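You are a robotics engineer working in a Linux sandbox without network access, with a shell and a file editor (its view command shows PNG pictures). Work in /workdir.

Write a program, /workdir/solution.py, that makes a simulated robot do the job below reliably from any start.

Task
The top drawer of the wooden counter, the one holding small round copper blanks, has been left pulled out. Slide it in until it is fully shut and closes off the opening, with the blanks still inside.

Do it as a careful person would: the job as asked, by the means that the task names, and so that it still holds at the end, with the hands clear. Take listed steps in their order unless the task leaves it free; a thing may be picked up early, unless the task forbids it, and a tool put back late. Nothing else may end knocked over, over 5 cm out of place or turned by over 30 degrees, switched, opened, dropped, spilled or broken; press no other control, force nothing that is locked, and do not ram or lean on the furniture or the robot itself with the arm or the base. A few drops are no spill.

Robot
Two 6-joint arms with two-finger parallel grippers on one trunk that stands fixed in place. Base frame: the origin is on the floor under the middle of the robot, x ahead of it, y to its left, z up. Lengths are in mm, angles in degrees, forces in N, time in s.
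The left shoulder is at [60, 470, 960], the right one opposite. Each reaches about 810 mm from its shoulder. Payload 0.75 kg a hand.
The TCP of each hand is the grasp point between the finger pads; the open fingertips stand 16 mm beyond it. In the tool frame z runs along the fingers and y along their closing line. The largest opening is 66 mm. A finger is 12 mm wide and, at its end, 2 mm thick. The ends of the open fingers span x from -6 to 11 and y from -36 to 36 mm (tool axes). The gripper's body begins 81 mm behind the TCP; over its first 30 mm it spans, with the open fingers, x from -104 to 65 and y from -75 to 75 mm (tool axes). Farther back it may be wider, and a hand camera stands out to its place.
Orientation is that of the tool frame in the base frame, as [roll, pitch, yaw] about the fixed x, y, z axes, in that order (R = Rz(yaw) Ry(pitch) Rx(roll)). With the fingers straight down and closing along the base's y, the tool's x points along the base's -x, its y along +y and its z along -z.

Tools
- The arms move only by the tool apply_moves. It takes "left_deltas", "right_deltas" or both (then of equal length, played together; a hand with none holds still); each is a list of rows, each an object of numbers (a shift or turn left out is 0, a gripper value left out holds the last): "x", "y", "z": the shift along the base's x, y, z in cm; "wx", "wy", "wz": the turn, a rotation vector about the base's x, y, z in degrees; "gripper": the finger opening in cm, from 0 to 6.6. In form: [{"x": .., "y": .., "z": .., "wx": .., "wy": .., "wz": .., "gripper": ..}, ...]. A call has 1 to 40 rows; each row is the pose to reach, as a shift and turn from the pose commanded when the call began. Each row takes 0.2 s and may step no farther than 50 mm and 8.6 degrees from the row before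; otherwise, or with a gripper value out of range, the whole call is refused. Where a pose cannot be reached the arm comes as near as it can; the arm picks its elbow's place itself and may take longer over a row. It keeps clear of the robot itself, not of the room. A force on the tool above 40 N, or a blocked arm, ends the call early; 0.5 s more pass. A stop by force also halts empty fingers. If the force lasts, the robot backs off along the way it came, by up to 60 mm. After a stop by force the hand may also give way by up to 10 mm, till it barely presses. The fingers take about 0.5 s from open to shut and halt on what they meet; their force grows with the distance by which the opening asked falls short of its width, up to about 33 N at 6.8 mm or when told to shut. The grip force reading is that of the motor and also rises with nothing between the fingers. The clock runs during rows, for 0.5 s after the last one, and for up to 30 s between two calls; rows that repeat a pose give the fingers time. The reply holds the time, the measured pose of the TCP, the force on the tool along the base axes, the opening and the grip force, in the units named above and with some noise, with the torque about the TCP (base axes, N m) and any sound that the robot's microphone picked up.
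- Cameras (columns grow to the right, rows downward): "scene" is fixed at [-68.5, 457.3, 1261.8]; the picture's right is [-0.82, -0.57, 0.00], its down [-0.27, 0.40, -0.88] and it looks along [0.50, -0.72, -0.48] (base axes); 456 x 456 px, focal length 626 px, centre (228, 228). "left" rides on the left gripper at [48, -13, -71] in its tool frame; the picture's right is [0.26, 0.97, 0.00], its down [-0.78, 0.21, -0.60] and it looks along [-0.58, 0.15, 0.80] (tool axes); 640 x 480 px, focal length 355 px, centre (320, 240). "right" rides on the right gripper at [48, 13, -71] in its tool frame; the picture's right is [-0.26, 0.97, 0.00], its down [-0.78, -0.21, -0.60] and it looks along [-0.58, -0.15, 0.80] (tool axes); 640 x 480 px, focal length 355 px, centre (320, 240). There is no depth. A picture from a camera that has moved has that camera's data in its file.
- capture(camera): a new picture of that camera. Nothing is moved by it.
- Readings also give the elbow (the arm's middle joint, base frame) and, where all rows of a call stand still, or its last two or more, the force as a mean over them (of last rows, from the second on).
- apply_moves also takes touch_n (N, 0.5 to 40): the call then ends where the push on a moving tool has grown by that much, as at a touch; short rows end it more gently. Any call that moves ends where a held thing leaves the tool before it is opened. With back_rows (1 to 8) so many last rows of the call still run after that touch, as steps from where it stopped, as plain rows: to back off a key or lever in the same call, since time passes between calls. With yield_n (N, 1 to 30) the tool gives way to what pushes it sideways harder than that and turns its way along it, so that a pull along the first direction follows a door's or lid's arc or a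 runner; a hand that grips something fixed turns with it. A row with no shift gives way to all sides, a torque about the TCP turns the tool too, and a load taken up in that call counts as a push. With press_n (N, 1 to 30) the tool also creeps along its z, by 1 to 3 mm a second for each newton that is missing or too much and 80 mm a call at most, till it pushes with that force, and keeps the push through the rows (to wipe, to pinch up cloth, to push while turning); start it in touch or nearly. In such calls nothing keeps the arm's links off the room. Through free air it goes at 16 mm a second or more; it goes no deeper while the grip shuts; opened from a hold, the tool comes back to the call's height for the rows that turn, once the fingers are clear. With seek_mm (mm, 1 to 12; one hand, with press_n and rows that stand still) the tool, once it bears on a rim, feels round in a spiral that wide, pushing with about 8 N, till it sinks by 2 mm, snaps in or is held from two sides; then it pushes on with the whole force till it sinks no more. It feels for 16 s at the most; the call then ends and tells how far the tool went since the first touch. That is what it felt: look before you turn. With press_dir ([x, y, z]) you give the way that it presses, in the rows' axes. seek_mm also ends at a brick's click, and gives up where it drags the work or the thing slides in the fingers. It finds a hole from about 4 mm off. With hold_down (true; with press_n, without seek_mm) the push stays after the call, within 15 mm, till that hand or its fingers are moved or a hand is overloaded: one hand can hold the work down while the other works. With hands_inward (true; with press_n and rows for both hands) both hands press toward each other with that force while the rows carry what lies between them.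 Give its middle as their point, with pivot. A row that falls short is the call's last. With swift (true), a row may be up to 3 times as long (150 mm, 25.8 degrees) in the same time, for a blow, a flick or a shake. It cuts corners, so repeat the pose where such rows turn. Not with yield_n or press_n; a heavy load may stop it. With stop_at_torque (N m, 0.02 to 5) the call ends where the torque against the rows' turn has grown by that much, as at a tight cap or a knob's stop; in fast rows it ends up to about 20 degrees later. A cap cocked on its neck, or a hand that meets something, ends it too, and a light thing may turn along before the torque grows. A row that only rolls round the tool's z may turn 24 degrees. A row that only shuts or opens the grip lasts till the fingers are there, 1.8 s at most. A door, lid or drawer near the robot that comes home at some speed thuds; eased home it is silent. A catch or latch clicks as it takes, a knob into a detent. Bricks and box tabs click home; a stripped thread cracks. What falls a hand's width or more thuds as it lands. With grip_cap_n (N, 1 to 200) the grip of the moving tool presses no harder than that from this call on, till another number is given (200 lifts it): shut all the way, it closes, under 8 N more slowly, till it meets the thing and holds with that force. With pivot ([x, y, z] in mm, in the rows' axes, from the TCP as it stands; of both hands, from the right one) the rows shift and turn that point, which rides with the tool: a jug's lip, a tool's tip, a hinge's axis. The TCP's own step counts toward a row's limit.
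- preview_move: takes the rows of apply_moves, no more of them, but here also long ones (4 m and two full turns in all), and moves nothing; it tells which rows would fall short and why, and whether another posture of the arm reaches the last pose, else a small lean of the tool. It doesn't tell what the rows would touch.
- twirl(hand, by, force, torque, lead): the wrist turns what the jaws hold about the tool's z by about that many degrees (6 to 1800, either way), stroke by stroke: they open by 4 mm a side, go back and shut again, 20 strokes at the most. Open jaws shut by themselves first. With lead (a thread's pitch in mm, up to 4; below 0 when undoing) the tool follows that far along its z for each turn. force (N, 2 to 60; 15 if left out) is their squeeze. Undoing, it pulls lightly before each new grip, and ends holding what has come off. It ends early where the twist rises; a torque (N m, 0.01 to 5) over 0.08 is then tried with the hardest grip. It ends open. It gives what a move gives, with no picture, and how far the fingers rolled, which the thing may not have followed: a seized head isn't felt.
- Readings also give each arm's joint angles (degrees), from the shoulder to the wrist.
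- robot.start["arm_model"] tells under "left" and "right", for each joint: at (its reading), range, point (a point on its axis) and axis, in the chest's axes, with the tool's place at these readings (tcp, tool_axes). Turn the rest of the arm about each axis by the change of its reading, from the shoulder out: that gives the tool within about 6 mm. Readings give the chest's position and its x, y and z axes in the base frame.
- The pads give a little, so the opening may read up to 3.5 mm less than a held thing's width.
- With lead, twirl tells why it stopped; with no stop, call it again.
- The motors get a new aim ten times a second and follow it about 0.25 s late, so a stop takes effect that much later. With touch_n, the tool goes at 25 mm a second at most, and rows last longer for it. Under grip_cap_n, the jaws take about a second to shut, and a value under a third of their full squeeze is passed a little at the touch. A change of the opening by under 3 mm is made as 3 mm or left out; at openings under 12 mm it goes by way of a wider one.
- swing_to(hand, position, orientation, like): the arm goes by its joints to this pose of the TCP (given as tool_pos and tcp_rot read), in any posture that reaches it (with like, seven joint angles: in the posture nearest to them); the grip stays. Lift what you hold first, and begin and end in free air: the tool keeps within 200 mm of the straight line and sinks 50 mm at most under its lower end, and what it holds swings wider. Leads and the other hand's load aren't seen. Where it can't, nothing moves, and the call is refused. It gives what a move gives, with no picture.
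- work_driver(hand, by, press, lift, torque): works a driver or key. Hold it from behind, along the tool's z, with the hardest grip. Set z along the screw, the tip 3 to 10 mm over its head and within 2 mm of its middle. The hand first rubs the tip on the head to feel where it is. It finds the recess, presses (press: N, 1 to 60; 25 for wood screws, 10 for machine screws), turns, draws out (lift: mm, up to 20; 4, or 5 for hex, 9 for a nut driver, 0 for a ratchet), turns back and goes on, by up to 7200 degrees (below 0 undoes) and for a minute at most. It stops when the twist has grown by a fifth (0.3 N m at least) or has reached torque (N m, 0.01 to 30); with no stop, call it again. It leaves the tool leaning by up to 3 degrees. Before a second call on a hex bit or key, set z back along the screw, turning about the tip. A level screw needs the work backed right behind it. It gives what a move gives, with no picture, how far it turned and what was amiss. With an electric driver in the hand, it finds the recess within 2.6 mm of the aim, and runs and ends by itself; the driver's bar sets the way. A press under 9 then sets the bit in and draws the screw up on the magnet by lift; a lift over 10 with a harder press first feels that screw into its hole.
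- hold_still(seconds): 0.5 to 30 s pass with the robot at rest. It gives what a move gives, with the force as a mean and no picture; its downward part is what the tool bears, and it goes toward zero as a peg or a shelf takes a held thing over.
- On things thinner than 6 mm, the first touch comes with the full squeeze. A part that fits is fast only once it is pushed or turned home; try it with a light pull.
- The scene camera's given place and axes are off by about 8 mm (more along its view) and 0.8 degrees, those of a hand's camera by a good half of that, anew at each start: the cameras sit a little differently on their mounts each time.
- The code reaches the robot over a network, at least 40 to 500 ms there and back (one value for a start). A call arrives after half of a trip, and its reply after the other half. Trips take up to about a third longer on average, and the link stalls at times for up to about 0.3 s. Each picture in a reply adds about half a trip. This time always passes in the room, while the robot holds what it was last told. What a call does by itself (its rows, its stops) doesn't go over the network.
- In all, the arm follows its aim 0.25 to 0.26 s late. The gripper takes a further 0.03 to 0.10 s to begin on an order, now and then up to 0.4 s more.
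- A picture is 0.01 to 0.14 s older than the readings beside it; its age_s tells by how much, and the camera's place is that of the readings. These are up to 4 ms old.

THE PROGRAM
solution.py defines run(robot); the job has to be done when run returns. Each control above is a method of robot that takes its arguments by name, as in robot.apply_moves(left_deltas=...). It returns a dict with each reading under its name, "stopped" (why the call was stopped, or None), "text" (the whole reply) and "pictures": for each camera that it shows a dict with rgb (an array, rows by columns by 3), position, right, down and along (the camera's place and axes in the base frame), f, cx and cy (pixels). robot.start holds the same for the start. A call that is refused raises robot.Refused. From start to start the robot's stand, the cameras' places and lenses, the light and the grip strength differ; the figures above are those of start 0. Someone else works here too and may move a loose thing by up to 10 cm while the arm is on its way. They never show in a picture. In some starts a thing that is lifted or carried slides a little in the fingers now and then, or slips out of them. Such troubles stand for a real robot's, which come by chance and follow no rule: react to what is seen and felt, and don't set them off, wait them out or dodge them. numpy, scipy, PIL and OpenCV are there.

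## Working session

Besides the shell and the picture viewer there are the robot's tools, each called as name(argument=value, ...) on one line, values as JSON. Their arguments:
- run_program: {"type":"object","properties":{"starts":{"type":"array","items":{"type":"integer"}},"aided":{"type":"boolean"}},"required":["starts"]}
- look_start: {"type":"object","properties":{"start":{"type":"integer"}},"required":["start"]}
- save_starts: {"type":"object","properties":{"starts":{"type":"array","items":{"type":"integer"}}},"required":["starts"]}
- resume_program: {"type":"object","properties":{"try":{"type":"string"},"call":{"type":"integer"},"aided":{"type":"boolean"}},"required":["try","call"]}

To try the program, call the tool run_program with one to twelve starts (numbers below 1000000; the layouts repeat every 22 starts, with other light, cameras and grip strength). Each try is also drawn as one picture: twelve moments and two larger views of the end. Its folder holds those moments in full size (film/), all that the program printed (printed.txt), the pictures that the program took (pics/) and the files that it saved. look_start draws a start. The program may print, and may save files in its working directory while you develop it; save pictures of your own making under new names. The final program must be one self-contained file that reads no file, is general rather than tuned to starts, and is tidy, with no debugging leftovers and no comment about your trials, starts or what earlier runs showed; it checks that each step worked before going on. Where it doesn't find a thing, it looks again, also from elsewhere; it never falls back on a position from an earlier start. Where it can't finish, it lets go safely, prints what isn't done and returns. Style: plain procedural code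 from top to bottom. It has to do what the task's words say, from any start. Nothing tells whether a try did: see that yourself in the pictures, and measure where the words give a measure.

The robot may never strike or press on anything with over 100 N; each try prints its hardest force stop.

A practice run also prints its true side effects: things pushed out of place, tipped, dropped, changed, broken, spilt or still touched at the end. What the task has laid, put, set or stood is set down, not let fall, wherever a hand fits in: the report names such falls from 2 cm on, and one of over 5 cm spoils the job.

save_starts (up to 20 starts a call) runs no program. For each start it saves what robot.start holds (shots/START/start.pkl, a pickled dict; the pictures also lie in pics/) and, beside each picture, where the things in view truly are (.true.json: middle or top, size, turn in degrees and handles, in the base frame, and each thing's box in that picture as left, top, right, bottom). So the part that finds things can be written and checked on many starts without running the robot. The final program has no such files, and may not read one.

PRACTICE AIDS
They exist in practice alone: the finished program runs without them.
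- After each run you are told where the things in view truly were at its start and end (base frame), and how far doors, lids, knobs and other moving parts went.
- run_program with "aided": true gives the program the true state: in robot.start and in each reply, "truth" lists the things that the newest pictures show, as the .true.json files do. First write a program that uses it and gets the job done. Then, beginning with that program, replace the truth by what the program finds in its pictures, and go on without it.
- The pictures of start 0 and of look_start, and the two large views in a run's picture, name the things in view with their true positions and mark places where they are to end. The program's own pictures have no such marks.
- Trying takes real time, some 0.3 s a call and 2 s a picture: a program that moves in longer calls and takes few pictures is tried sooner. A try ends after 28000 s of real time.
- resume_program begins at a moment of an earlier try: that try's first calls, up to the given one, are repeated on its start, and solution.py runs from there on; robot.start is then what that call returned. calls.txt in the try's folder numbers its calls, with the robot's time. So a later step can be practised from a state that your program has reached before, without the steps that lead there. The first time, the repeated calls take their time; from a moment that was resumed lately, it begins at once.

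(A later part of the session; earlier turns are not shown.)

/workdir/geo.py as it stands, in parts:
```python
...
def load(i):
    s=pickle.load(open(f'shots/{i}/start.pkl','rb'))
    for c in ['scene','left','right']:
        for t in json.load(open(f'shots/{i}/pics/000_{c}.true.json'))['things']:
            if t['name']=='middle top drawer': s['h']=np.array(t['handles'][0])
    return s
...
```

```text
cmd 145 [483.9 120.  807.5] 40.9 left [477.8, 119.3, 801.9] [179.3, 61.8, 179.0] F [-13.39, 9.57, 8.69] None [51.6] None
cmd 150 [488.9 120.  807.5] 42.9 left [482.7, 119.2, 801.8] [179.2, 61.8, 178.9] F [-13.67, 9.83, 8.05] None [46.6] None
cmd 155 [493.9 120.  807.5] 45.0 left [487.0, 119.3, 801.9] [179.2, 61.7, 178.8] F [-13.88, 11.02, 7.64] None [42.1] None
cmd 160 [498.9 120.  807.5] 47.1 left [491.7, 119.2, 801.7] [179.2, 61.7, 178.9] F [-13.36, 10.39, 7.97] None [37.2] None
cmd 165 [503.9 120.  807.5] 49.1 left [497.6, 119.2, 801.6] [179.3, 61.7, 178.9] F [-14.05, 10.07, 7.9] None [31.5] None
cmd 170 [508.9 120.  807.5] 51.1 left [502.0, 119.3, 801.4] [179.3, 61.7, 179.0] F [-13.91, 9.82, 8.58] None [26.8] None
cmd 175 [513.9 120.  807.5] 53.3 left [507.6, 119.2, 801.4] [179.2, 61.7, 179.0] F [-14.51, 11.11, 8.34] None [21.3] None
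cmd 180 [518.9 120.  807.5] 55.3 left [515.9, 123.4, 800.9] [179.2, 61.7, 179.4] F [-10.4, 10.69, 7.2] None [0.2] thud
cmd 185 [523.9 120.  807.5] 57.4 left [521.2, 123.0, 800.8] [179.2, 61.8, 179.4] F [-10.38, 11.11, 7.24] None [0.2] None
cmd 190 [528.9 120.  807.5] 59.4 left [526.3, 122.7, 801.3] [179.0, 61.9, 179.1] F [-10.86, 10.99, 6.72] None [0.2] None
cmd 195 [533.9 120.  807.5] 61.4 left [528.9, 121.7, 799.7] [179.0, 61.6, 179.0] F [-18.43, 14.96, 9.76] None [-0.0] None
cmd 200 [538.9 120.  807.5] 63.5 left [528.9, 118.8, 797.5] [179.0, 61.2, 178.8] F [-25.91, 17.87, 11.49] None [-0.0] None
66.0 left [448.5, 125.3, 806.6] [176.2, 60.9, 176.6] F [8.06, -10.87, -11.72] None [-0.0] None
69.5 left [333.3, 244.8, 1006.6] [179.6, 19.8, -179.0] F [-0.42, -0.89, -9.11] None [-0.0] None
71.8 left [314.8, 201.3, 965.0] [-177.8, 31.2, -178.7] F [0.88, -0.67, 7.01] None [-0.0] None

start 23: the program ran to its end; ended at 63 s after 38 calls; force stops 0; side effects: none; picture: runs/004_start23/film.png
truly, at the start (base frame, mm): middle top drawer middle [493.0, -50.0, 757.0], slid to 180.0 (shut 0.0, open 400.0); trivet middle [627.0, -240.0, 959.0], turned -90.0 degrees; firing rack middle [620.0, -240.0, 942.0], turned -90.0 degrees; firebrick middle [620.0, -240.0, 916.0], turned -90.0 degrees; copper blank middle [420.0, 90.0, 727.0], turned -90.0 degrees; firing fork middle [570.0, 165.0, 911.0], turned -86.0 degrees; copper blank middle [428.0, 45.0, 727.0], turned -90.0 degrees; star disc middle [420.0, -150.0, 728.0], turned -90.0 degrees; copper blank middle [420.0, 0.0, 727.0], turned -90.0 degrees; copper blank middle [428.0, -45.0, 727.0], turned -90.0 degrees; firebrick scrap middle [770.0, 8.0, 902.0], turned -70.0 degrees
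truly, at the end (base frame, mm): middle top drawer middle [673.0, -50.0, 757.0], slid to -0.0 (shut 0.0, open 400.0); firing fork middle [570.0, 165.0, 911.0], turned -86.0 degrees; trivet middle [627.0, -240.0, 959.0], turned -90.0 degrees; firing rack middle [620.0, -240.0, 942.0], turned -90.0 degrees; firebrick middle [620.0, -240.0, 916.0], turned -90.0 degrees; kiln power switch middle [628.0, -500.0, 958.0], turned to -0.0 degrees (shut 0.0, open 24.0)
truly, parts that move: middle top drawer slides from 0 (shut) to 400 (open) mm: 180 at the start, -0 to 180 on the way, -0 at the end; center drawer slides from 0 (shut) to 400 (open) mm: 0 at the start, 0 to 0 on the way, 0 at the end; left top drawer slides from 0 (shut) to 400 (open) mm: 0 at the start, 0 to 0 on the way, 0 at the end; kiln power switch turns from 0 (shut) to 24 (open) degrees: -0 at the start, -0 to -0 on the way, -0 at the end
8, 179.9] F [-5.64, 12.12, 3.76] None [180.0] None
cmd 20 [314.6  70.  828.3] 23.3 left [311.4, 68.1, 828.3] [-179.4, 31.6, 179.9] F [-3.01, -0.43, 6.31] None [161.5] None
cmd 40 [333.  70. 824.] 25.2 left [329.4, 66.4, 825.1] [-179.2, 38.3, 179.7] F [-2.8, -3.15, 6.18] None [142.4] None
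cmd 60 [351.7  70.  819.5] 27.0 left [346.2, 65.8, 818.0] [-179.4, 44.9, 179.3] F [-4.62, 2.95, 5.15] None [124.6] None
cmd 80 [370.4  70.  814.8] 28.9 left [363.7, 65.3, 813.7] [-179.1, 51.6, 179.1] F [-5.96, 4.73, 6.17] None [106.4] None
cmd 100 [389.3  70.  810. ] 30.8 left [382.3, 67.0, 807.0] [179.7, 58.0, 178.2] F [-8.83, 10.98, 7.96] None [86.8] None
cmd 120 [408.9  70.  807.5] 32.7 left [402.2, 67.0, 804.2] [179.8, 61.6, 178.3] F [-9.22, 10.91, 8.02] None [66.6] None
cmd 140 [428.9  70.  807.5] 34.5 left [420.6, 66.9, 804.1] [-179.9, 61.8, 178.7] F [-10.85, 10.37, 7.36] None [48.0] None
cmd 145 [433.9  70.  807.5] 36.4 left [426.5, 66.8, 804.0] [-179.9, 61.8, 178.8] F [-11.07, 10.73, 8.09] None [42.2] None
cmd 150 [438.9  70.  807.5] 38.3 left [431.3, 66.9, 803.9] [-179.9, 61.8, 178.9] F [-11.35, 10.41, 7.71] None [37.4] None
cmd 155 [443.9  70.  807.5] 40.2 left [436.4, 66.8, 803.9] [-179.9, 61.8, 178.9] F [-11.4, 11.06, 7.76] None [32.3] None
cmd 160 [448.9  70.  807.5] 42.1 left [441.0, 66.6, 803.6] [179.9, 61.7, 178.7] F [-11.68, 10.86, 7.13] None [27.9] None
cmd 165 [453.9  70.  807.5] 43.9 left [445.6, 67.1, 803.9] [-180.0, 61.7, 178.8] F [-11.89, 10.95, 7.53] None [22.8] None
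cmd 170 [458.9  70.  807.5] 45.8 left [455.6, 70.8, 802.9] [179.9, 61.8, 179.1] F [-9.0, 10.32, 6.78] None [12.0] None
cmd 175 [463.9  70.  807.5] 47.7 left [461.5, 71.3, 803.6] [179.8, 61.9, 179.2] F [-8.42, 11.69, 6.35] None [0.1] thud
cmd 180 [468.9  70.  807.5] 49.6 left [466.1, 71.5, 802.8] [179.8, 61.8, 179.3] F [-8.18, 11.63, 6.6] None [0.1] None
cmd 185 [473.9  70.  807.5] 51.5 left [468.7, 70.6, 802.1] [179.6, 61.6, 178.9] F [-12.63, 13.83, 7.65] None [-0.0] None
cmd 190 [478.9  70.  807.5] 53.4 left [468.8, 67.9, 800.6] [179.7, 61.4, 178.7] F [-20.18, 17.86, 9.63] None [-0.0] None
cmd 195 [483.9  70.  807.5] 55.2 left [468.8, 65.8, 799.4] [179.6, 61.1, 178.3] F [-25.39, 19.7, 10.41] None [-0.0] None
57.4 left [393.2, 73.2, 808.3] [176.8, 61.2, 176.3] F [6.45, -12.15, -10.41] None [-0.0] None
60.7 left [282.2, 195.2, 1007.3] [179.6, 20.2, -179.0] F [-0.4, -0.47, -8.4] None [-0.0] None
62.8 left [265.3, 150.5, 963.7] [-178.3, 30.6, -179.0] F [1.28, -1.33, 6.72] None [-0.0] None

start 28: the program ran to its end; ended at 54 s after 35 calls; force stops 0; side effects: none; picture: runs/004_start28/film.png
truly, at the start (base frame, mm): middle top drawer middle [543.0, 0.0, 757.0], slid to 180.0 (shut 0.0, open 400.0); copper blank middle [470.0, 140.0, 727.0], turned -90.0 degrees; copper blank middle [478.0, 95.0, 727.0], turned -90.0 degrees; copper blank middle [470.0, 50.0, 727.0], turned -90.0 degrees; firing fork middle [620.0, 215.0, 911.0], turned -86.0 degrees; copper blank middle [478.0, 5.0, 727.0], turned -90.0 degrees; star disc middle [470.0, -100.0, 728.0], turned -90.0 degrees; firing rack middle [670.0, -190.0, 942.0], turned -90.0 degrees; firebrick middle [670.0, -190.0, 916.0], turned -90.0 degrees
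truly, at the end (base frame, mm): middle top drawer middle [723.0, 0.0, 757.0], slid to -0.0 (shut 0.0, open 400.0); firing fork middle [620.0, 215.0, 911.0], turned -86.0 degrees; trivet middle [677.0, -190.0, 959.0], turned -90.0 degrees; firing rack middle [670.0, -190.0, 942.0], turned -90.0 degrees
truly, parts that move: middle top drawer slides from 0 (shut) to 400 (open) mm: 180 at the start, -0 to 180 on the way, -0 at the end; left top drawer slides from 0 (shut) to 400 (open) mm: 0 at the start, 0 to 0 on the way, 0 at the end; center drawer slides from 0 (shut) to 400 (open) mm: 0 at the start, 0 to 0 on the way, 0 at the end
.0] [-178.3, 24.9, -179.8] F [0.52, -3.74, 6.62] None [180.0] None
16.4 left [308.9, 119.9, 833.2] [180.0, 25.6, 180.0] F [2.36, -4.1, 6.08] None [180.0] None
cmd -20 [326.2 120.  832.5] 18.2 left [325.2, 126.7, 829.4] [179.1, 25.3, 179.4] F [-7.47, 11.58, 3.37] None [180.0] None
cmd 0 [346.2 120.  832.5] 20.0 left [340.8, 124.9, 827.9] [179.1, 24.9, 179.3] F [-12.26, 13.82, 3.93] None [177.5] None
cmd 20 [364.6 120.  828.3] 21.8 left [361.5, 122.0, 826.5] [179.4, 31.5, 179.4] F [-5.35, 1.82, 6.25] None [154.2] None
cmd 40 [383. 120. 824.] 23.6 left [381.3, 119.4, 823.7] [-179.9, 38.4, 179.8] F [-3.65, 1.78, 5.92] None [131.4] None
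cmd 60 [401.7 120.  819.5] 25.4 left [399.0, 118.0, 816.4] [179.7, 45.0, 179.0] F [-6.84, 5.67, 6.19] None [111.5] None
cmd 80 [420.4 120.  814.8] 27.2 left [415.1, 118.4, 811.4] [179.6, 51.5, 178.4] F [-8.61, 7.16, 6.76] None [93.3] None
cmd 100 [439.3 120.  810. ] 29.0 left [433.5, 119.7, 805.7] [179.1, 58.4, 178.4] F [-11.0, 10.27, 7.66] None [73.5] None
cmd 120 [458.9 120.  807.5] 30.8 left [452.5, 119.4, 802.0] [178.6, 61.5, 177.9] F [-11.77, 10.41, 8.42] None [54.0] None
cmd 140 [478.9 120.  807.5] 32.7 left [473.2, 119.3, 802.3] [178.8, 61.7, 178.3] F [-13.77, 10.2, 7.85] None [33.3] None
cmd 145 [483.9 120.  807.5] 34.5 left [478.8, 119.2, 802.4] [178.7, 61.8, 178.3] F [-13.98, 10.98, 7.59] None [27.7] None
cmd 150 [488.9 120.  807.5] 36.3 left [483.0, 119.3, 802.4] [178.9, 61.7, 178.4] F [-14.25, 9.4, 7.72] None [23.5] None
cmd 155 [493.9 120.  807.5] 38.1 left [488.8, 120.2, 802.1] [178.7, 61.7, 178.4] F [-11.66, 8.97, 6.94] None [17.7] None
cmd 160 [498.9 120.  807.5] 39.9 left [496.6, 123.6, 802.1] [178.6, 61.8, 178.8] F [-10.16, 11.02, 6.43] None [0.2] thud
cmd 165 [503.9 120.  807.5] 41.7 left [502.0, 123.0, 802.6] [178.7, 61.9, 178.8] F [-10.31, 11.34, 6.61] None [0.2] None
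cmd 170 [508.9 120.  807.5] 43.5 left [506.3, 123.2, 801.9] [178.4, 61.7, 178.5] F [-12.42, 12.54, 7.11] None [0.2] None
cmd 175 [513.9 120.  807.5] 45.3 left [506.9, 121.2, 799.6] [178.6, 61.5, 178.5] F [-21.16, 14.45, 10.45] None [-0.0] None
cmd 180 [518.9 120.  807.5] 47.1 left [507.2, 118.6, 797.6] [178.5, 61.2, 178.2] F [-31.13, 19.64, 13.05] None [-0.0] None
49.1 left [431.2, 123.7, 809.6] [176.5, 61.2, 176.6] F [8.15, -11.07, -10.43] None [-0.0] None
52.1 left [332.3, 245.1, 1005.4] [179.8, 20.1, -179.0] F [-1.01, -0.05, -9.46] None [-0.0] None
53.9 left [316.2, 202.1, 964.3] [-178.5, 31.1, -178.9] F [1.75, -2.46, 7.06] None [-0.0] None

start 33: the program ran to its end; ended at 59 s after 37 calls; force stops 0; side effects: none; picture: runs/004_start33/film.png
truly, at the start (base frame, mm): middle top drawer middle [493.0, 0.0, 757.0], slid to 180.0 (shut 0.0, open 400.0); copper blank middle [420.0, 140.0, 727.0], turned -90.0 degrees; copper blank middle [428.0, 95.0, 727.0], turned -90.0 degrees; copper blank middle [420.0, 50.0, 727.0], turned -90.0 degrees; firing fork middle [570.0, 215.0, 911.0], turned -86.0 degrees; copper blank middle [428.0, 5.0, 727.0], turned -90.0 degrees; star disc middle [420.0, -100.0, 728.0], turned -90.0 degrees; firing rack middle [620.0, -190.0, 942.0], turned -90.0 degrees; firebrick middle [620.0, -190.0, 916.0], turned -90.0 degrees
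truly, at the end (base frame, mm): middle top drawer middle [673.0, 0.0, 757.0], slid to -0.0 (shut 0.0, open 400.0); firing fork middle [570.0, 215.0, 911.0], turned -86.0 degrees; trivet middle [627.0, -190.0, 959.0], turned -90.0 degrees; firing rack middle [620.0, -190.0, 942.0], turned -90.0 degrees; firebrick middle [620.0, -190.0, 916.0], turned -90.0 degrees; kiln power switch middle [629.0, -450.0, 958.0], turned to -0.0 degrees (shut 0.0, open 24.0)
truly, parts that move: middle top drawer slides from 0 (shut) to 400 (open) mm: 180 at the start, 0 to 180 on the way, -0 at the end; left top drawer slides from 0 (shut) to 400 (open) mm: 0 at the start, 0 to 0 on the way, 0 at the end; center drawer slides from 0 (shut) to 400 (open) mm: 0 at the start, 0 to 0 on the way, 0 at the end; kiln power switch turns from 0 (shut) to 24 (open) degrees: -0 at the start, -0 to -0 on the way, -0 at the end
.7] F [-5.98, 11.22, 4.34] None [180.0] None
cmd 0 [296.2 120.  832.5] 20.1 left [289.2, 123.7, 828.2] [179.4, 24.7, 179.5] F [-10.56, 12.86, 4.99] None [177.1] None
cmd 20 [314.6 120.  828.3] 22.0 left [310.5, 121.1, 826.3] [179.6, 31.4, 179.6] F [-3.74, 0.86, 6.82] None [154.5] None
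cmd 40 [333. 120. 824.] 23.8 left [329.9, 119.1, 822.4] [-179.9, 38.3, -180.0] F [-3.48, 2.73, 6.05] None [134.1] None
cmd 60 [351.7 120.  819.5] 25.6 left [346.5, 117.5, 817.5] [-179.7, 44.9, 179.6] F [-3.53, 0.01, 6.18] None [116.5] None
cmd 80 [370.4 120.  814.8] 27.5 left [363.5, 119.1, 810.9] [179.3, 51.3, 178.5] F [-9.06, 9.95, 7.93] None [99.1] None
cmd 100 [389.3 120.  810. ] 29.3 left [382.1, 119.8, 805.9] [178.6, 58.1, 177.9] F [-8.74, 9.6, 8.3] None [80.2] None
cmd 120 [408.9 120.  807.5] 31.1 left [401.4, 119.8, 802.3] [178.8, 61.4, 178.2] F [-9.08, 10.71, 9.22] None [60.8] None
cmd 140 [428.9 120.  807.5] 33.0 left [421.0, 120.0, 802.2] [178.8, 61.5, 178.4] F [-11.49, 9.58, 7.37] None [41.2] None
cmd 145 [433.9 120.  807.5] 34.8 left [426.0, 119.9, 802.3] [178.9, 61.5, 178.6] F [-12.24, 10.13, 7.17] None [36.2] None
cmd 150 [438.9 120.  807.5] 36.6 left [431.6, 119.7, 802.3] [178.9, 61.5, 178.7] F [-12.22, 9.75, 7.26] None [30.5] None
cmd 155 [443.9 120.  807.5] 38.5 left [436.1, 120.0, 802.4] [178.9, 61.5, 178.7] F [-12.44, 10.3, 7.73] None [26.4] None
cmd 160 [448.9 120.  807.5] 40.3 left [441.0, 119.8, 802.1] [178.9, 61.5, 178.7] F [-12.07, 10.14, 7.87] None [21.4] None
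cmd 165 [453.9 120.  807.5] 42.1 left [447.0, 119.8, 802.5] [178.9, 61.5, 178.7] F [-10.96, 9.66, 7.0] None [15.5] None
cmd 170 [458.9 120.  807.5] 44.0 left [454.6, 122.7, 802.4] [178.9, 61.7, 179.1] F [-8.13, 10.3, 7.24] None [0.0] thud
cmd 175 [463.9 120.  807.5] 45.8 left [460.2, 123.0, 802.6] [178.9, 61.7, 179.2] F [-8.49, 10.14, 7.56] None [0.0] None
cmd 180 [468.9 120.  807.5] 47.6 left [462.5, 121.8, 801.8] [178.8, 61.5, 178.8] F [-14.35, 12.64, 8.7] None [-0.0] None
cmd 185 [473.9 120.  807.5] 49.5 left [462.7, 120.1, 800.5] [178.6, 61.3, 178.5] F [-20.58, 15.76, 10.07] None [-0.0] None
cmd 190 [478.9 120.  807.5] 51.3 left [463.1, 117.8, 798.8] [178.6, 60.9, 178.2] F [-31.19, 19.65, 13.96] None [-0.0] None
53.5 left [387.0, 124.6, 808.0] [175.7, 60.9, 176.0] F [6.74, -11.0, -11.75] None [-0.0] None
56.8 left [283.6, 245.3, 1006.8] [179.5, 20.1, -179.1] F [0.52, -2.15, -9.29] None [-0.0] None
58.8 left [264.2, 201.1, 963.6] [-177.5, 30.8, -178.8] F [0.32, -0.82, 7.25] None [-0.0] None

start 35: the program ran to its end; ended at 63 s after 39 calls; force stops 0; side effects: none; picture: runs/004_start35/film.png
truly, at the start (base frame, mm): middle top drawer middle [493.0, -50.0, 757.0], slid to 180.0 (shut 0.0, open 400.0); copper blank middle [420.0, 90.0, 727.0], turned -90.0 degrees; copper blank middle [428.0, 45.0, 727.0], turned -90.0 degrees; trivet middle [627.0, -240.0, 959.0], turned -90.0 degrees; firing rack middle [620.0, -240.0, 942.0], turned -90.0 degrees; copper blank middle [420.0, 0.0, 727.0], turned -90.0 degrees; firebrick middle [620.0, -240.0, 916.0], turned -90.0 degrees; star disc middle [420.0, -150.0, 728.0], turned -90.0 degrees; copper blank middle [428.0, -45.0, 727.0], turned -90.0 degrees; firing fork middle [570.0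, 165.0, 911.0], turned -86.0 degrees; firebrick scrap middle [770.0, 8.0, 902.0], turned -70.0 degrees
truly, at the end (base frame, mm): middle top drawer middle [673.0, -50.0, 757.0], slid to -0.0 (shut 0.0, open 400.0); firing fork middle [570.0, 165.0, 911.0], turned -86.0 degrees; trivet middle [627.0, -240.0, 959.0], turned -90.0 degrees; firing rack middle [620.0, -240.0, 942.0], turned -90.0 degrees; firebrick middle [620.0, -240.0, 916.0], turned -90.0 degrees; kiln power switch middle [629.0, -500.0, 958.0], turned to -0.0 degrees (shut 0.0, open 24.0)
truly, parts that move: middle top drawer slides from 0 (shut) to 400 (open) mm: 180 at the start, -0 to 180 on the way, -0 at the end; left top drawer slides from 0 (shut) to 400 (open) mm: 0 at the start, 0 to 0 on the way, 0 at the end; center drawer slides from 0 (shut) to 400 (open) mm: 0 at the start, 0 to 0 on the way, 0 at the end; kiln power switch turns from 0 (shut) to 24 (open) degrees: -0 at the start, -0 to -0 on the way, -0 at the end
9.6, 31.9, -179.8] F [-3.17, 0.7, 5.57] None [162.7] None
cmd 40 [333.  70. 824.] 23.9 left [330.0, 67.1, 825.3] [-179.0, 38.7, -179.6] F [-2.46, -4.16, 6.29] None [144.5] None
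cmd 60 [351.7  70.  819.5] 25.7 left [346.4, 66.9, 819.1] [-179.7, 45.1, 179.5] F [-5.47, 5.52, 5.69] None [128.3] None
cmd 80 [370.4  70.  814.8] 27.6 left [363.8, 67.8, 812.9] [-179.8, 51.8, 179.3] F [-8.26, 8.66, 6.2] None [111.0] None
cmd 100 [389.3  70.  810. ] 29.4 left [383.5, 67.9, 807.2] [-179.9, 58.6, 179.2] F [-7.47, 9.32, 6.95] None [91.5] None
cmd 120 [408.9  70.  807.5] 31.3 left [401.7, 68.3, 804.6] [179.2, 61.7, 178.1] F [-9.63, 12.04, 8.1] None [73.3] None
cmd 140 [428.9  70.  807.5] 33.1 left [421.7, 68.5, 804.2] [179.6, 61.8, 178.7] F [-11.67, 13.35, 7.63] None [53.4] None
cmd 145 [433.9  70.  807.5] 34.9 left [427.2, 68.5, 804.0] [179.6, 61.8, 178.7] F [-10.48, 10.32, 6.9] None [47.9] None
cmd 150 [438.9  70.  807.5] 36.8 left [431.9, 68.5, 804.1] [179.6, 61.8, 178.7] F [-11.31, 11.6, 7.92] None [42.8] None
cmd 155 [443.9  70.  807.5] 38.7 left [436.8, 68.6, 803.9] [179.6, 61.8, 178.8] F [-12.01, 13.37, 7.85] None [38.4] None
cmd 160 [448.9  70.  807.5] 40.6 left [442.0, 68.6, 804.0] [179.7, 61.8, 178.8] F [-11.47, 11.94, 7.66] None [33.1] None
cmd 165 [453.9  70.  807.5] 42.4 left [447.3, 68.7, 803.9] [179.6, 61.8, 178.9] F [-11.85, 11.85, 7.72] None [27.9] None
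cmd 170 [458.9  70.  807.5] 44.2 left [451.1, 68.6, 803.6] [179.7, 61.8, 178.8] F [-12.54, 12.66, 8.2] None [23.9] None
cmd 175 [463.9  70.  807.5] 46.1 left [460.1, 70.8, 802.7] [179.6, 61.8, 179.2] F [-10.16, 12.64, 7.32] None [14.7] None
cmd 180 [468.9  70.  807.5] 48.0 left [465.6, 72.1, 802.7] [179.6, 61.8, 179.3] F [-8.46, 12.86, 6.72] None [0.1] thud
cmd 185 [473.9  70.  807.5] 49.8 left [470.5, 72.3, 802.4] [179.4, 61.7, 179.2] F [-9.26, 13.19, 6.64] None [0.1] None
cmd 190 [478.9  70.  807.5] 51.6 left [474.7, 72.0, 802.5] [179.5, 61.7, 179.2] F [-12.33, 15.14, 7.93] None [0.1] None
cmd 195 [483.9  70.  807.5] 53.5 left [474.8, 69.0, 801.1] [179.5, 61.7, 178.9] F [-17.52, 17.42, 9.3] None [-0.0] None
cmd 200 [488.9  70.  807.5] 55.3 left [475.1, 66.2, 799.7] [179.5, 61.5, 178.6] F [-25.8, 21.41, 10.98] None [-0.0] None
57.4 left [398.3, 72.6, 808.3] [176.7, 61.6, 176.6] F [6.51, -13.66, -10.63] None [-0.0] None
60.6 left [282.8, 195.6, 1008.3] [179.4, 20.0, -178.9] F [-0.92, 0.45, -9.03] None [-0.0] None
62.7 left [264.1, 150.0, 963.8] [-177.5, 30.8, -178.7] F [1.0, -2.92, 6.9] None [-0.0] None

start 37: the program ran to its end; ended at 58 s after 36 calls; force stops 0; side effects: none; picture: runs/004_start37/film.png
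truly, at the start (base frame, mm): middle top drawer middle [543.0, 0.0, 757.0], slid to 180.0 (shut 0.0, open 400.0); star disc middle [470.0, -100.0, 728.0], turned -90.0 degrees; firing rack middle [670.0, -190.0, 942.0], turned -90.0 degrees; firebrick middle [670.0, -190.0, 916.0], turned -90.0 degrees; copper blank middle [470.0, 140.0, 727.0], turned -90.0 degrees; firing fork middle [620.0, 215.0, 911.0], turned -86.0 degrees; copper blank middle [478.0, 5.0, 727.0], turned -90.0 degrees; copper blank middle [478.0, 95.0, 727.0], turned -90.0 degrees; copper blank middle [470.0, 50.0, 727.0], turned -90.0 degrees
truly, at the end (base frame, mm): middle top drawer middle [723.0, 0.0, 757.0], slid to -0.0 (shut 0.0, open 400.0); trivet middle [677.0, -190.0, 959.0], turned -90.0 degrees; firing rack middle [670.0, -190.0, 942.0], turned -90.0 degrees; firebrick middle [670.0, -190.0, 916.0], turned -90.0 degrees; firing fork middle [620.0, 215.0, 911.0], turned -86.0 degrees; kiln power switch middle [678.0, -450.0, 958.0], turned to -0.0 degrees (shut 0.0, open 24.0)
truly, parts that move: middle top drawer slides from 0 (shut) to 400 (open) mm: 180 at the start, 0 to 180 on the way, -0 at the end; right top drawer slides from 0 (shut) to 400 (open) mm: 0 at the start, 0 to 0 on the way, 0 at the end; center drawer slides from 0 (shut) to 400 (open) mm: 0 at the start, 0 to 0 on the way, 0 at the end; kiln power switch turns from 0 (shut) to 24 (open) degrees: -0 at the start, -0 to -0 on the way, -0 at the end
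.9] F [-6.07, -9.96, 3.73] None [180.0] None
cmd 0 [ 346.2 -120.   832.5] 20.7 right [341.6, -123.3, 830.0] [-179.7, 24.9, -179.8] F [-10.71, -11.37, 4.46] None [179.3] None
cmd 20 [ 364.6 -120.   828.3] 22.5 right [363.7, -121.5, 827.7] [180.0, 31.8, 179.8] F [-2.77, 0.86, 6.55] None [155.8] None
cmd 40 [ 383. -120.  824.] 24.3 right [382.3, -120.2, 824.9] [179.5, 38.6, 179.5] F [-3.35, 1.92, 6.8] None [136.2] None
cmd 60 [ 401.7 -120.   819.5] 26.2 right [399.5, -119.5, 818.2] [179.5, 45.2, 179.9] F [-6.07, -3.96, 6.39] None [118.1] None
cmd 80 [ 420.4 -120.   814.8] 28.1 right [415.3, -119.6, 811.9] [-179.7, 51.5, -179.3] F [-9.3, -9.48, 7.59] None [101.3] None
cmd 100 [ 439.3 -120.   810. ] 29.9 right [434.8, -120.2, 807.1] [-179.3, 58.3, -178.7] F [-10.21, -9.01, 7.69] None [81.2] None
cmd 120 [ 458.9 -120.   807.5] 31.8 right [455.4, -120.0, 804.3] [-179.6, 61.8, -179.3] F [-10.21, -9.06, 8.86] None [60.2] None
cmd 140 [ 478.9 -120.   807.5] 33.6 right [473.4, -120.3, 804.3] [-179.7, 61.9, -179.3] F [-11.95, -8.63, 7.82] None [42.3] None
cmd 145 [ 483.9 -120.   807.5] 35.5 right [477.9, -120.0, 804.3] [-179.7, 61.9, -179.1] F [-10.56, -6.0, 7.16] None [37.9] None
cmd 150 [ 488.9 -120.   807.5] 37.3 right [484.2, -120.3, 803.4] [-179.7, 62.0, -179.2] F [-11.82, -9.0, 7.8] None [31.5] None
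cmd 155 [ 493.9 -120.   807.5] 39.2 right [489.1, -120.2, 803.7] [-179.5, 62.0, -179.0] F [-12.4, -9.48, 7.53] None [26.7] None
cmd 160 [ 498.9 -120.   807.5] 41.0 right [494.2, -120.3, 803.7] [-179.4, 61.9, -179.0] F [-12.53, -10.1, 7.06] None [21.7] None
cmd 165 [ 503.9 -120.   807.5] 42.9 right [498.8, -120.5, 803.6] [-179.7, 61.8, -179.2] F [-11.22, -7.79, 7.12] None [17.1] None
cmd 170 [ 508.9 -120.   807.5] 44.7 right [507.3, -123.8, 803.5] [-179.5, 61.9, -179.5] F [-8.45, -9.63, 6.46] None [0.0] thud
cmd 175 [ 513.9 -120.   807.5] 46.6 right [512.1, -124.6, 802.4] [-179.7, 61.9, -179.8] F [-9.01, -9.05, 6.38] None [0.0] None
cmd 180 [ 518.9 -120.   807.5] 48.4 right [515.7, -123.0, 802.9] [-179.3, 61.9, -179.2] F [-12.04, -10.56, 7.0] None [0.0] None
cmd 185 [ 523.9 -120.   807.5] 50.3 right [515.9, -121.2, 801.4] [-179.3, 61.5, -179.2] F [-24.51, -16.85, 11.09] None [-0.0] None
52.4 right [434.3, -123.3, 812.4] [-176.6, 61.1, -176.8] F [7.27, 10.07, -10.42] None [-0.0] None
55.4 right [332.4, -248.2, 1004.0] [-179.7, 20.1, 178.8] F [0.3, 1.27, -8.02] None [-0.0] None
57.3 right [316.7, -200.0, 961.2] [178.2, 30.9, 179.2] F [0.52, 1.09, 5.96] None [-0.0] None

start 32: the program ran to its end; ended at 63 s after 37 calls; force stops 0; side effects: none; picture: runs/004_start32/film.png
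truly, at the start (base frame, mm): middle top drawer middle [493.0, -50.0, 757.0], slid to 180.0 (shut 0.0, open 400.0); trivet middle [627.0, -240.0, 959.0], turned -90.0 degrees; firing rack middle [620.0, -240.0, 942.0], turned -90.0 degrees; firebrick middle [620.0, -240.0, 916.0], turned -90.0 degrees; star disc middle [420.0, -150.0, 728.0], turned -90.0 degrees; copper blank middle [420.0, 90.0, 727.0], turned -90.0 degrees; copper blank middle [428.0, 45.0, 727.0], turned -90.0 degrees; copper blank middle [420.0, 0.0, 727.0], turned -90.0 degrees; copper blank middle [428.0, -45.0, 727.0], turned -90.0 degrees; firing fork middle [570.0, 165.0, 911.0], turned -86.0 degrees; firebrick scrap middle [770.0, 8.0, 902.0], turned -70.0 degrees
truly, at the end (base frame, mm): middle top drawer middle [673.0, -50.0, 757.0], slid to -0.0 (shut 0.0, open 400.0); firing fork middle [570.0, 165.0, 911.0], turned -86.0 degrees; trivet middle [627.0, -240.0, 959.0], turned -90.0 degrees; firing rack middle [620.0, -240.0, 942.0], turned -90.0 degrees; firebrick middle [620.0, -240.0, 916.0], turned -90.0 degrees; kiln power switch middle [628.0, -500.0, 958.0], turned to -0.0 degrees (shut 0.0, open 24.0)
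truly, parts that move: middle top drawer slides from 0 (shut) to 400 (open) mm: 180 at the start, -0 to 180 on the way, -0 at the end; center drawer slides from 0 (shut) to 400 (open) mm: 0 at the start, 0 to 0 on the way, 0 at the end; left top drawer slides from 0 (shut) to 400 (open) mm: 0 at the start, 0 to 0 on the way, 0 at the end; kiln power switch turns from 0 (shut) to 24 (open) degrees: -0 at the start, -0 to -0 on the way, -0 at the end
 25.2, 179.9] F [-5.47, 13.56, 3.67] None [180.0] None
cmd 0 [296.2  70.  832.5] 21.6 left [292.7, 73.6, 829.4] [179.6, 25.0, 179.9] F [-7.36, 14.36, 3.68] None [180.0] None
cmd 20 [314.6  70.  828.3] 23.5 left [311.4, 70.1, 827.8] [180.0, 31.7, -179.8] F [-3.1, -0.47, 6.35] None [160.0] None
cmd 40 [333.  70. 824.] 25.5 left [329.4, 68.1, 823.9] [-179.6, 38.5, -179.7] F [-3.39, 0.56, 5.8] None [140.5] None
cmd 60 [351.7  70.  819.5] 27.4 left [347.1, 66.2, 819.8] [-179.2, 45.2, 179.9] F [-3.33, -1.95, 6.48] None [121.6] None
cmd 80 [370.4  70.  814.8] 29.4 left [363.8, 67.5, 813.3] [-179.7, 51.9, 179.4] F [-6.77, 5.45, 6.81] None [103.6] None
cmd 100 [389.3  70.  810. ] 31.3 left [381.9, 68.4, 806.7] [179.8, 58.4, 179.0] F [-9.31, 11.79, 8.21] None [84.4] None
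cmd 120 [408.9  70.  807.5] 33.2 left [401.8, 68.1, 804.2] [179.4, 61.7, 178.3] F [-9.67, 10.66, 8.67] None [64.3] None
cmd 140 [428.9  70.  807.5] 35.2 left [420.9, 68.1, 804.1] [179.9, 61.7, 178.9] F [-11.24, 11.22, 8.04] None [45.1] None
cmd 145 [433.9  70.  807.5] 37.1 left [426.6, 67.7, 803.8] [179.8, 62.0, 179.2] F [-10.99, 13.33, 8.48] None [39.5] None
cmd 150 [438.9  70.  807.5] 39.0 left [429.9, 67.8, 804.0] [179.6, 62.1, 178.9] F [-11.84, 10.77, 7.73] None [35.9] None
cmd 155 [443.9  70.  807.5] 41.0 left [435.7, 67.8, 803.9] [179.5, 62.2, 179.0] F [-11.99, 11.63, 8.17] None [30.1] None
cmd 160 [448.9  70.  807.5] 42.9 left [441.1, 67.5, 803.9] [179.7, 62.1, 179.2] F [-12.14, 11.54, 8.24] None [24.8] None
cmd 165 [453.9  70.  807.5] 44.9 left [445.6, 67.6, 803.9] [179.6, 62.1, 179.2] F [-12.24, 11.53, 8.56] None [20.1] None
cmd 170 [458.9  70.  807.5] 46.8 left [455.6, 72.6, 802.8] [179.4, 62.2, 179.6] F [-8.63, 12.76, 7.17] None [0.1] thud
cmd 175 [463.9  70.  807.5] 48.7 left [460.3, 72.5, 803.1] [179.4, 62.1, 179.6] F [-8.63, 12.56, 7.13] None [0.1] None
cmd 180 [468.9  70.  807.5] 50.6 left [465.4, 73.0, 802.5] [179.5, 62.1, 179.8] F [-8.97, 12.32, 7.32] None [0.1] None
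cmd 185 [473.9  70.  807.5] 52.6 left [466.0, 71.0, 801.2] [179.1, 61.9, 179.2] F [-18.1, 17.98, 9.6] None [-0.0] None
cmd 190 [478.9  70.  807.5] 54.5 left [466.1, 68.7, 800.0] [179.1, 61.7, 178.9] F [-24.57, 20.82, 11.33] None [-0.0] None
56.8 left [387.5, 74.1, 807.0] [175.9, 61.6, 176.2] F [6.52, -13.02, -11.53] None [-0.0] None
60.1 left [283.2, 195.5, 1007.0] [179.6, 19.8, -179.0] F [-0.09, -0.76, -9.32] None [-0.0] None
62.4 left [264.9, 150.6, 965.7] [-177.9, 30.7, -178.7] F [1.14, -1.99, 6.36] None [-0.0] None
```

```bash
cd /workdir; cat > data.py <<'E'
import pickle,glob,numpy as np,cv2
def sets(pat='runs/004_*/looks.pkl'):
    return {f.split('/')[1]:pickle.load(open(f,'rb')) for f in sorted(glob.glob(pat))}
def grid(ims,n,sc,out):
    ims=[cv2.resize(i,(int(640*sc),int(480*sc)),interpolation=cv2.INTER_AREA) for i in ims]
    while len(ims)%n: ims.append(ims[0]*0)
    cv2.imwrite(out,np.vstack([np.hstack(ims[k:k+n]) for k in range(0,len(ims),n)])[:,:,::-1])
if __name__=='__main__':
    ims=[]
    for k,d in list(sets().items())[:6]:
        for c in('left','right'):
            for x in (340,275,210): ims.append(d[c,x]['rgb'])
    grid(ims,6,0.5,'v.png')
    ims=[]
    for k,d in sets().items():
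        if k[9:] in('28','33','35','37','23'): ims.append(cv2.copyMakeBorder(d['shut']['rgb'],0,24,0,184,0))
    for k,d in list(sets().items())[:5]:
        ims.append([v for kk,v in d.items() if kk[0]=='end'][0]['rgb'])
    for k,d in list(sets().items())[:5]:
        ims.append([v for kk,v in d.items() if kk[0]=='end2'][0]['rgb'])
    grid(ims,5,0.6,'v2.png')
E
python3 data.py
```

```text
(no output)
```

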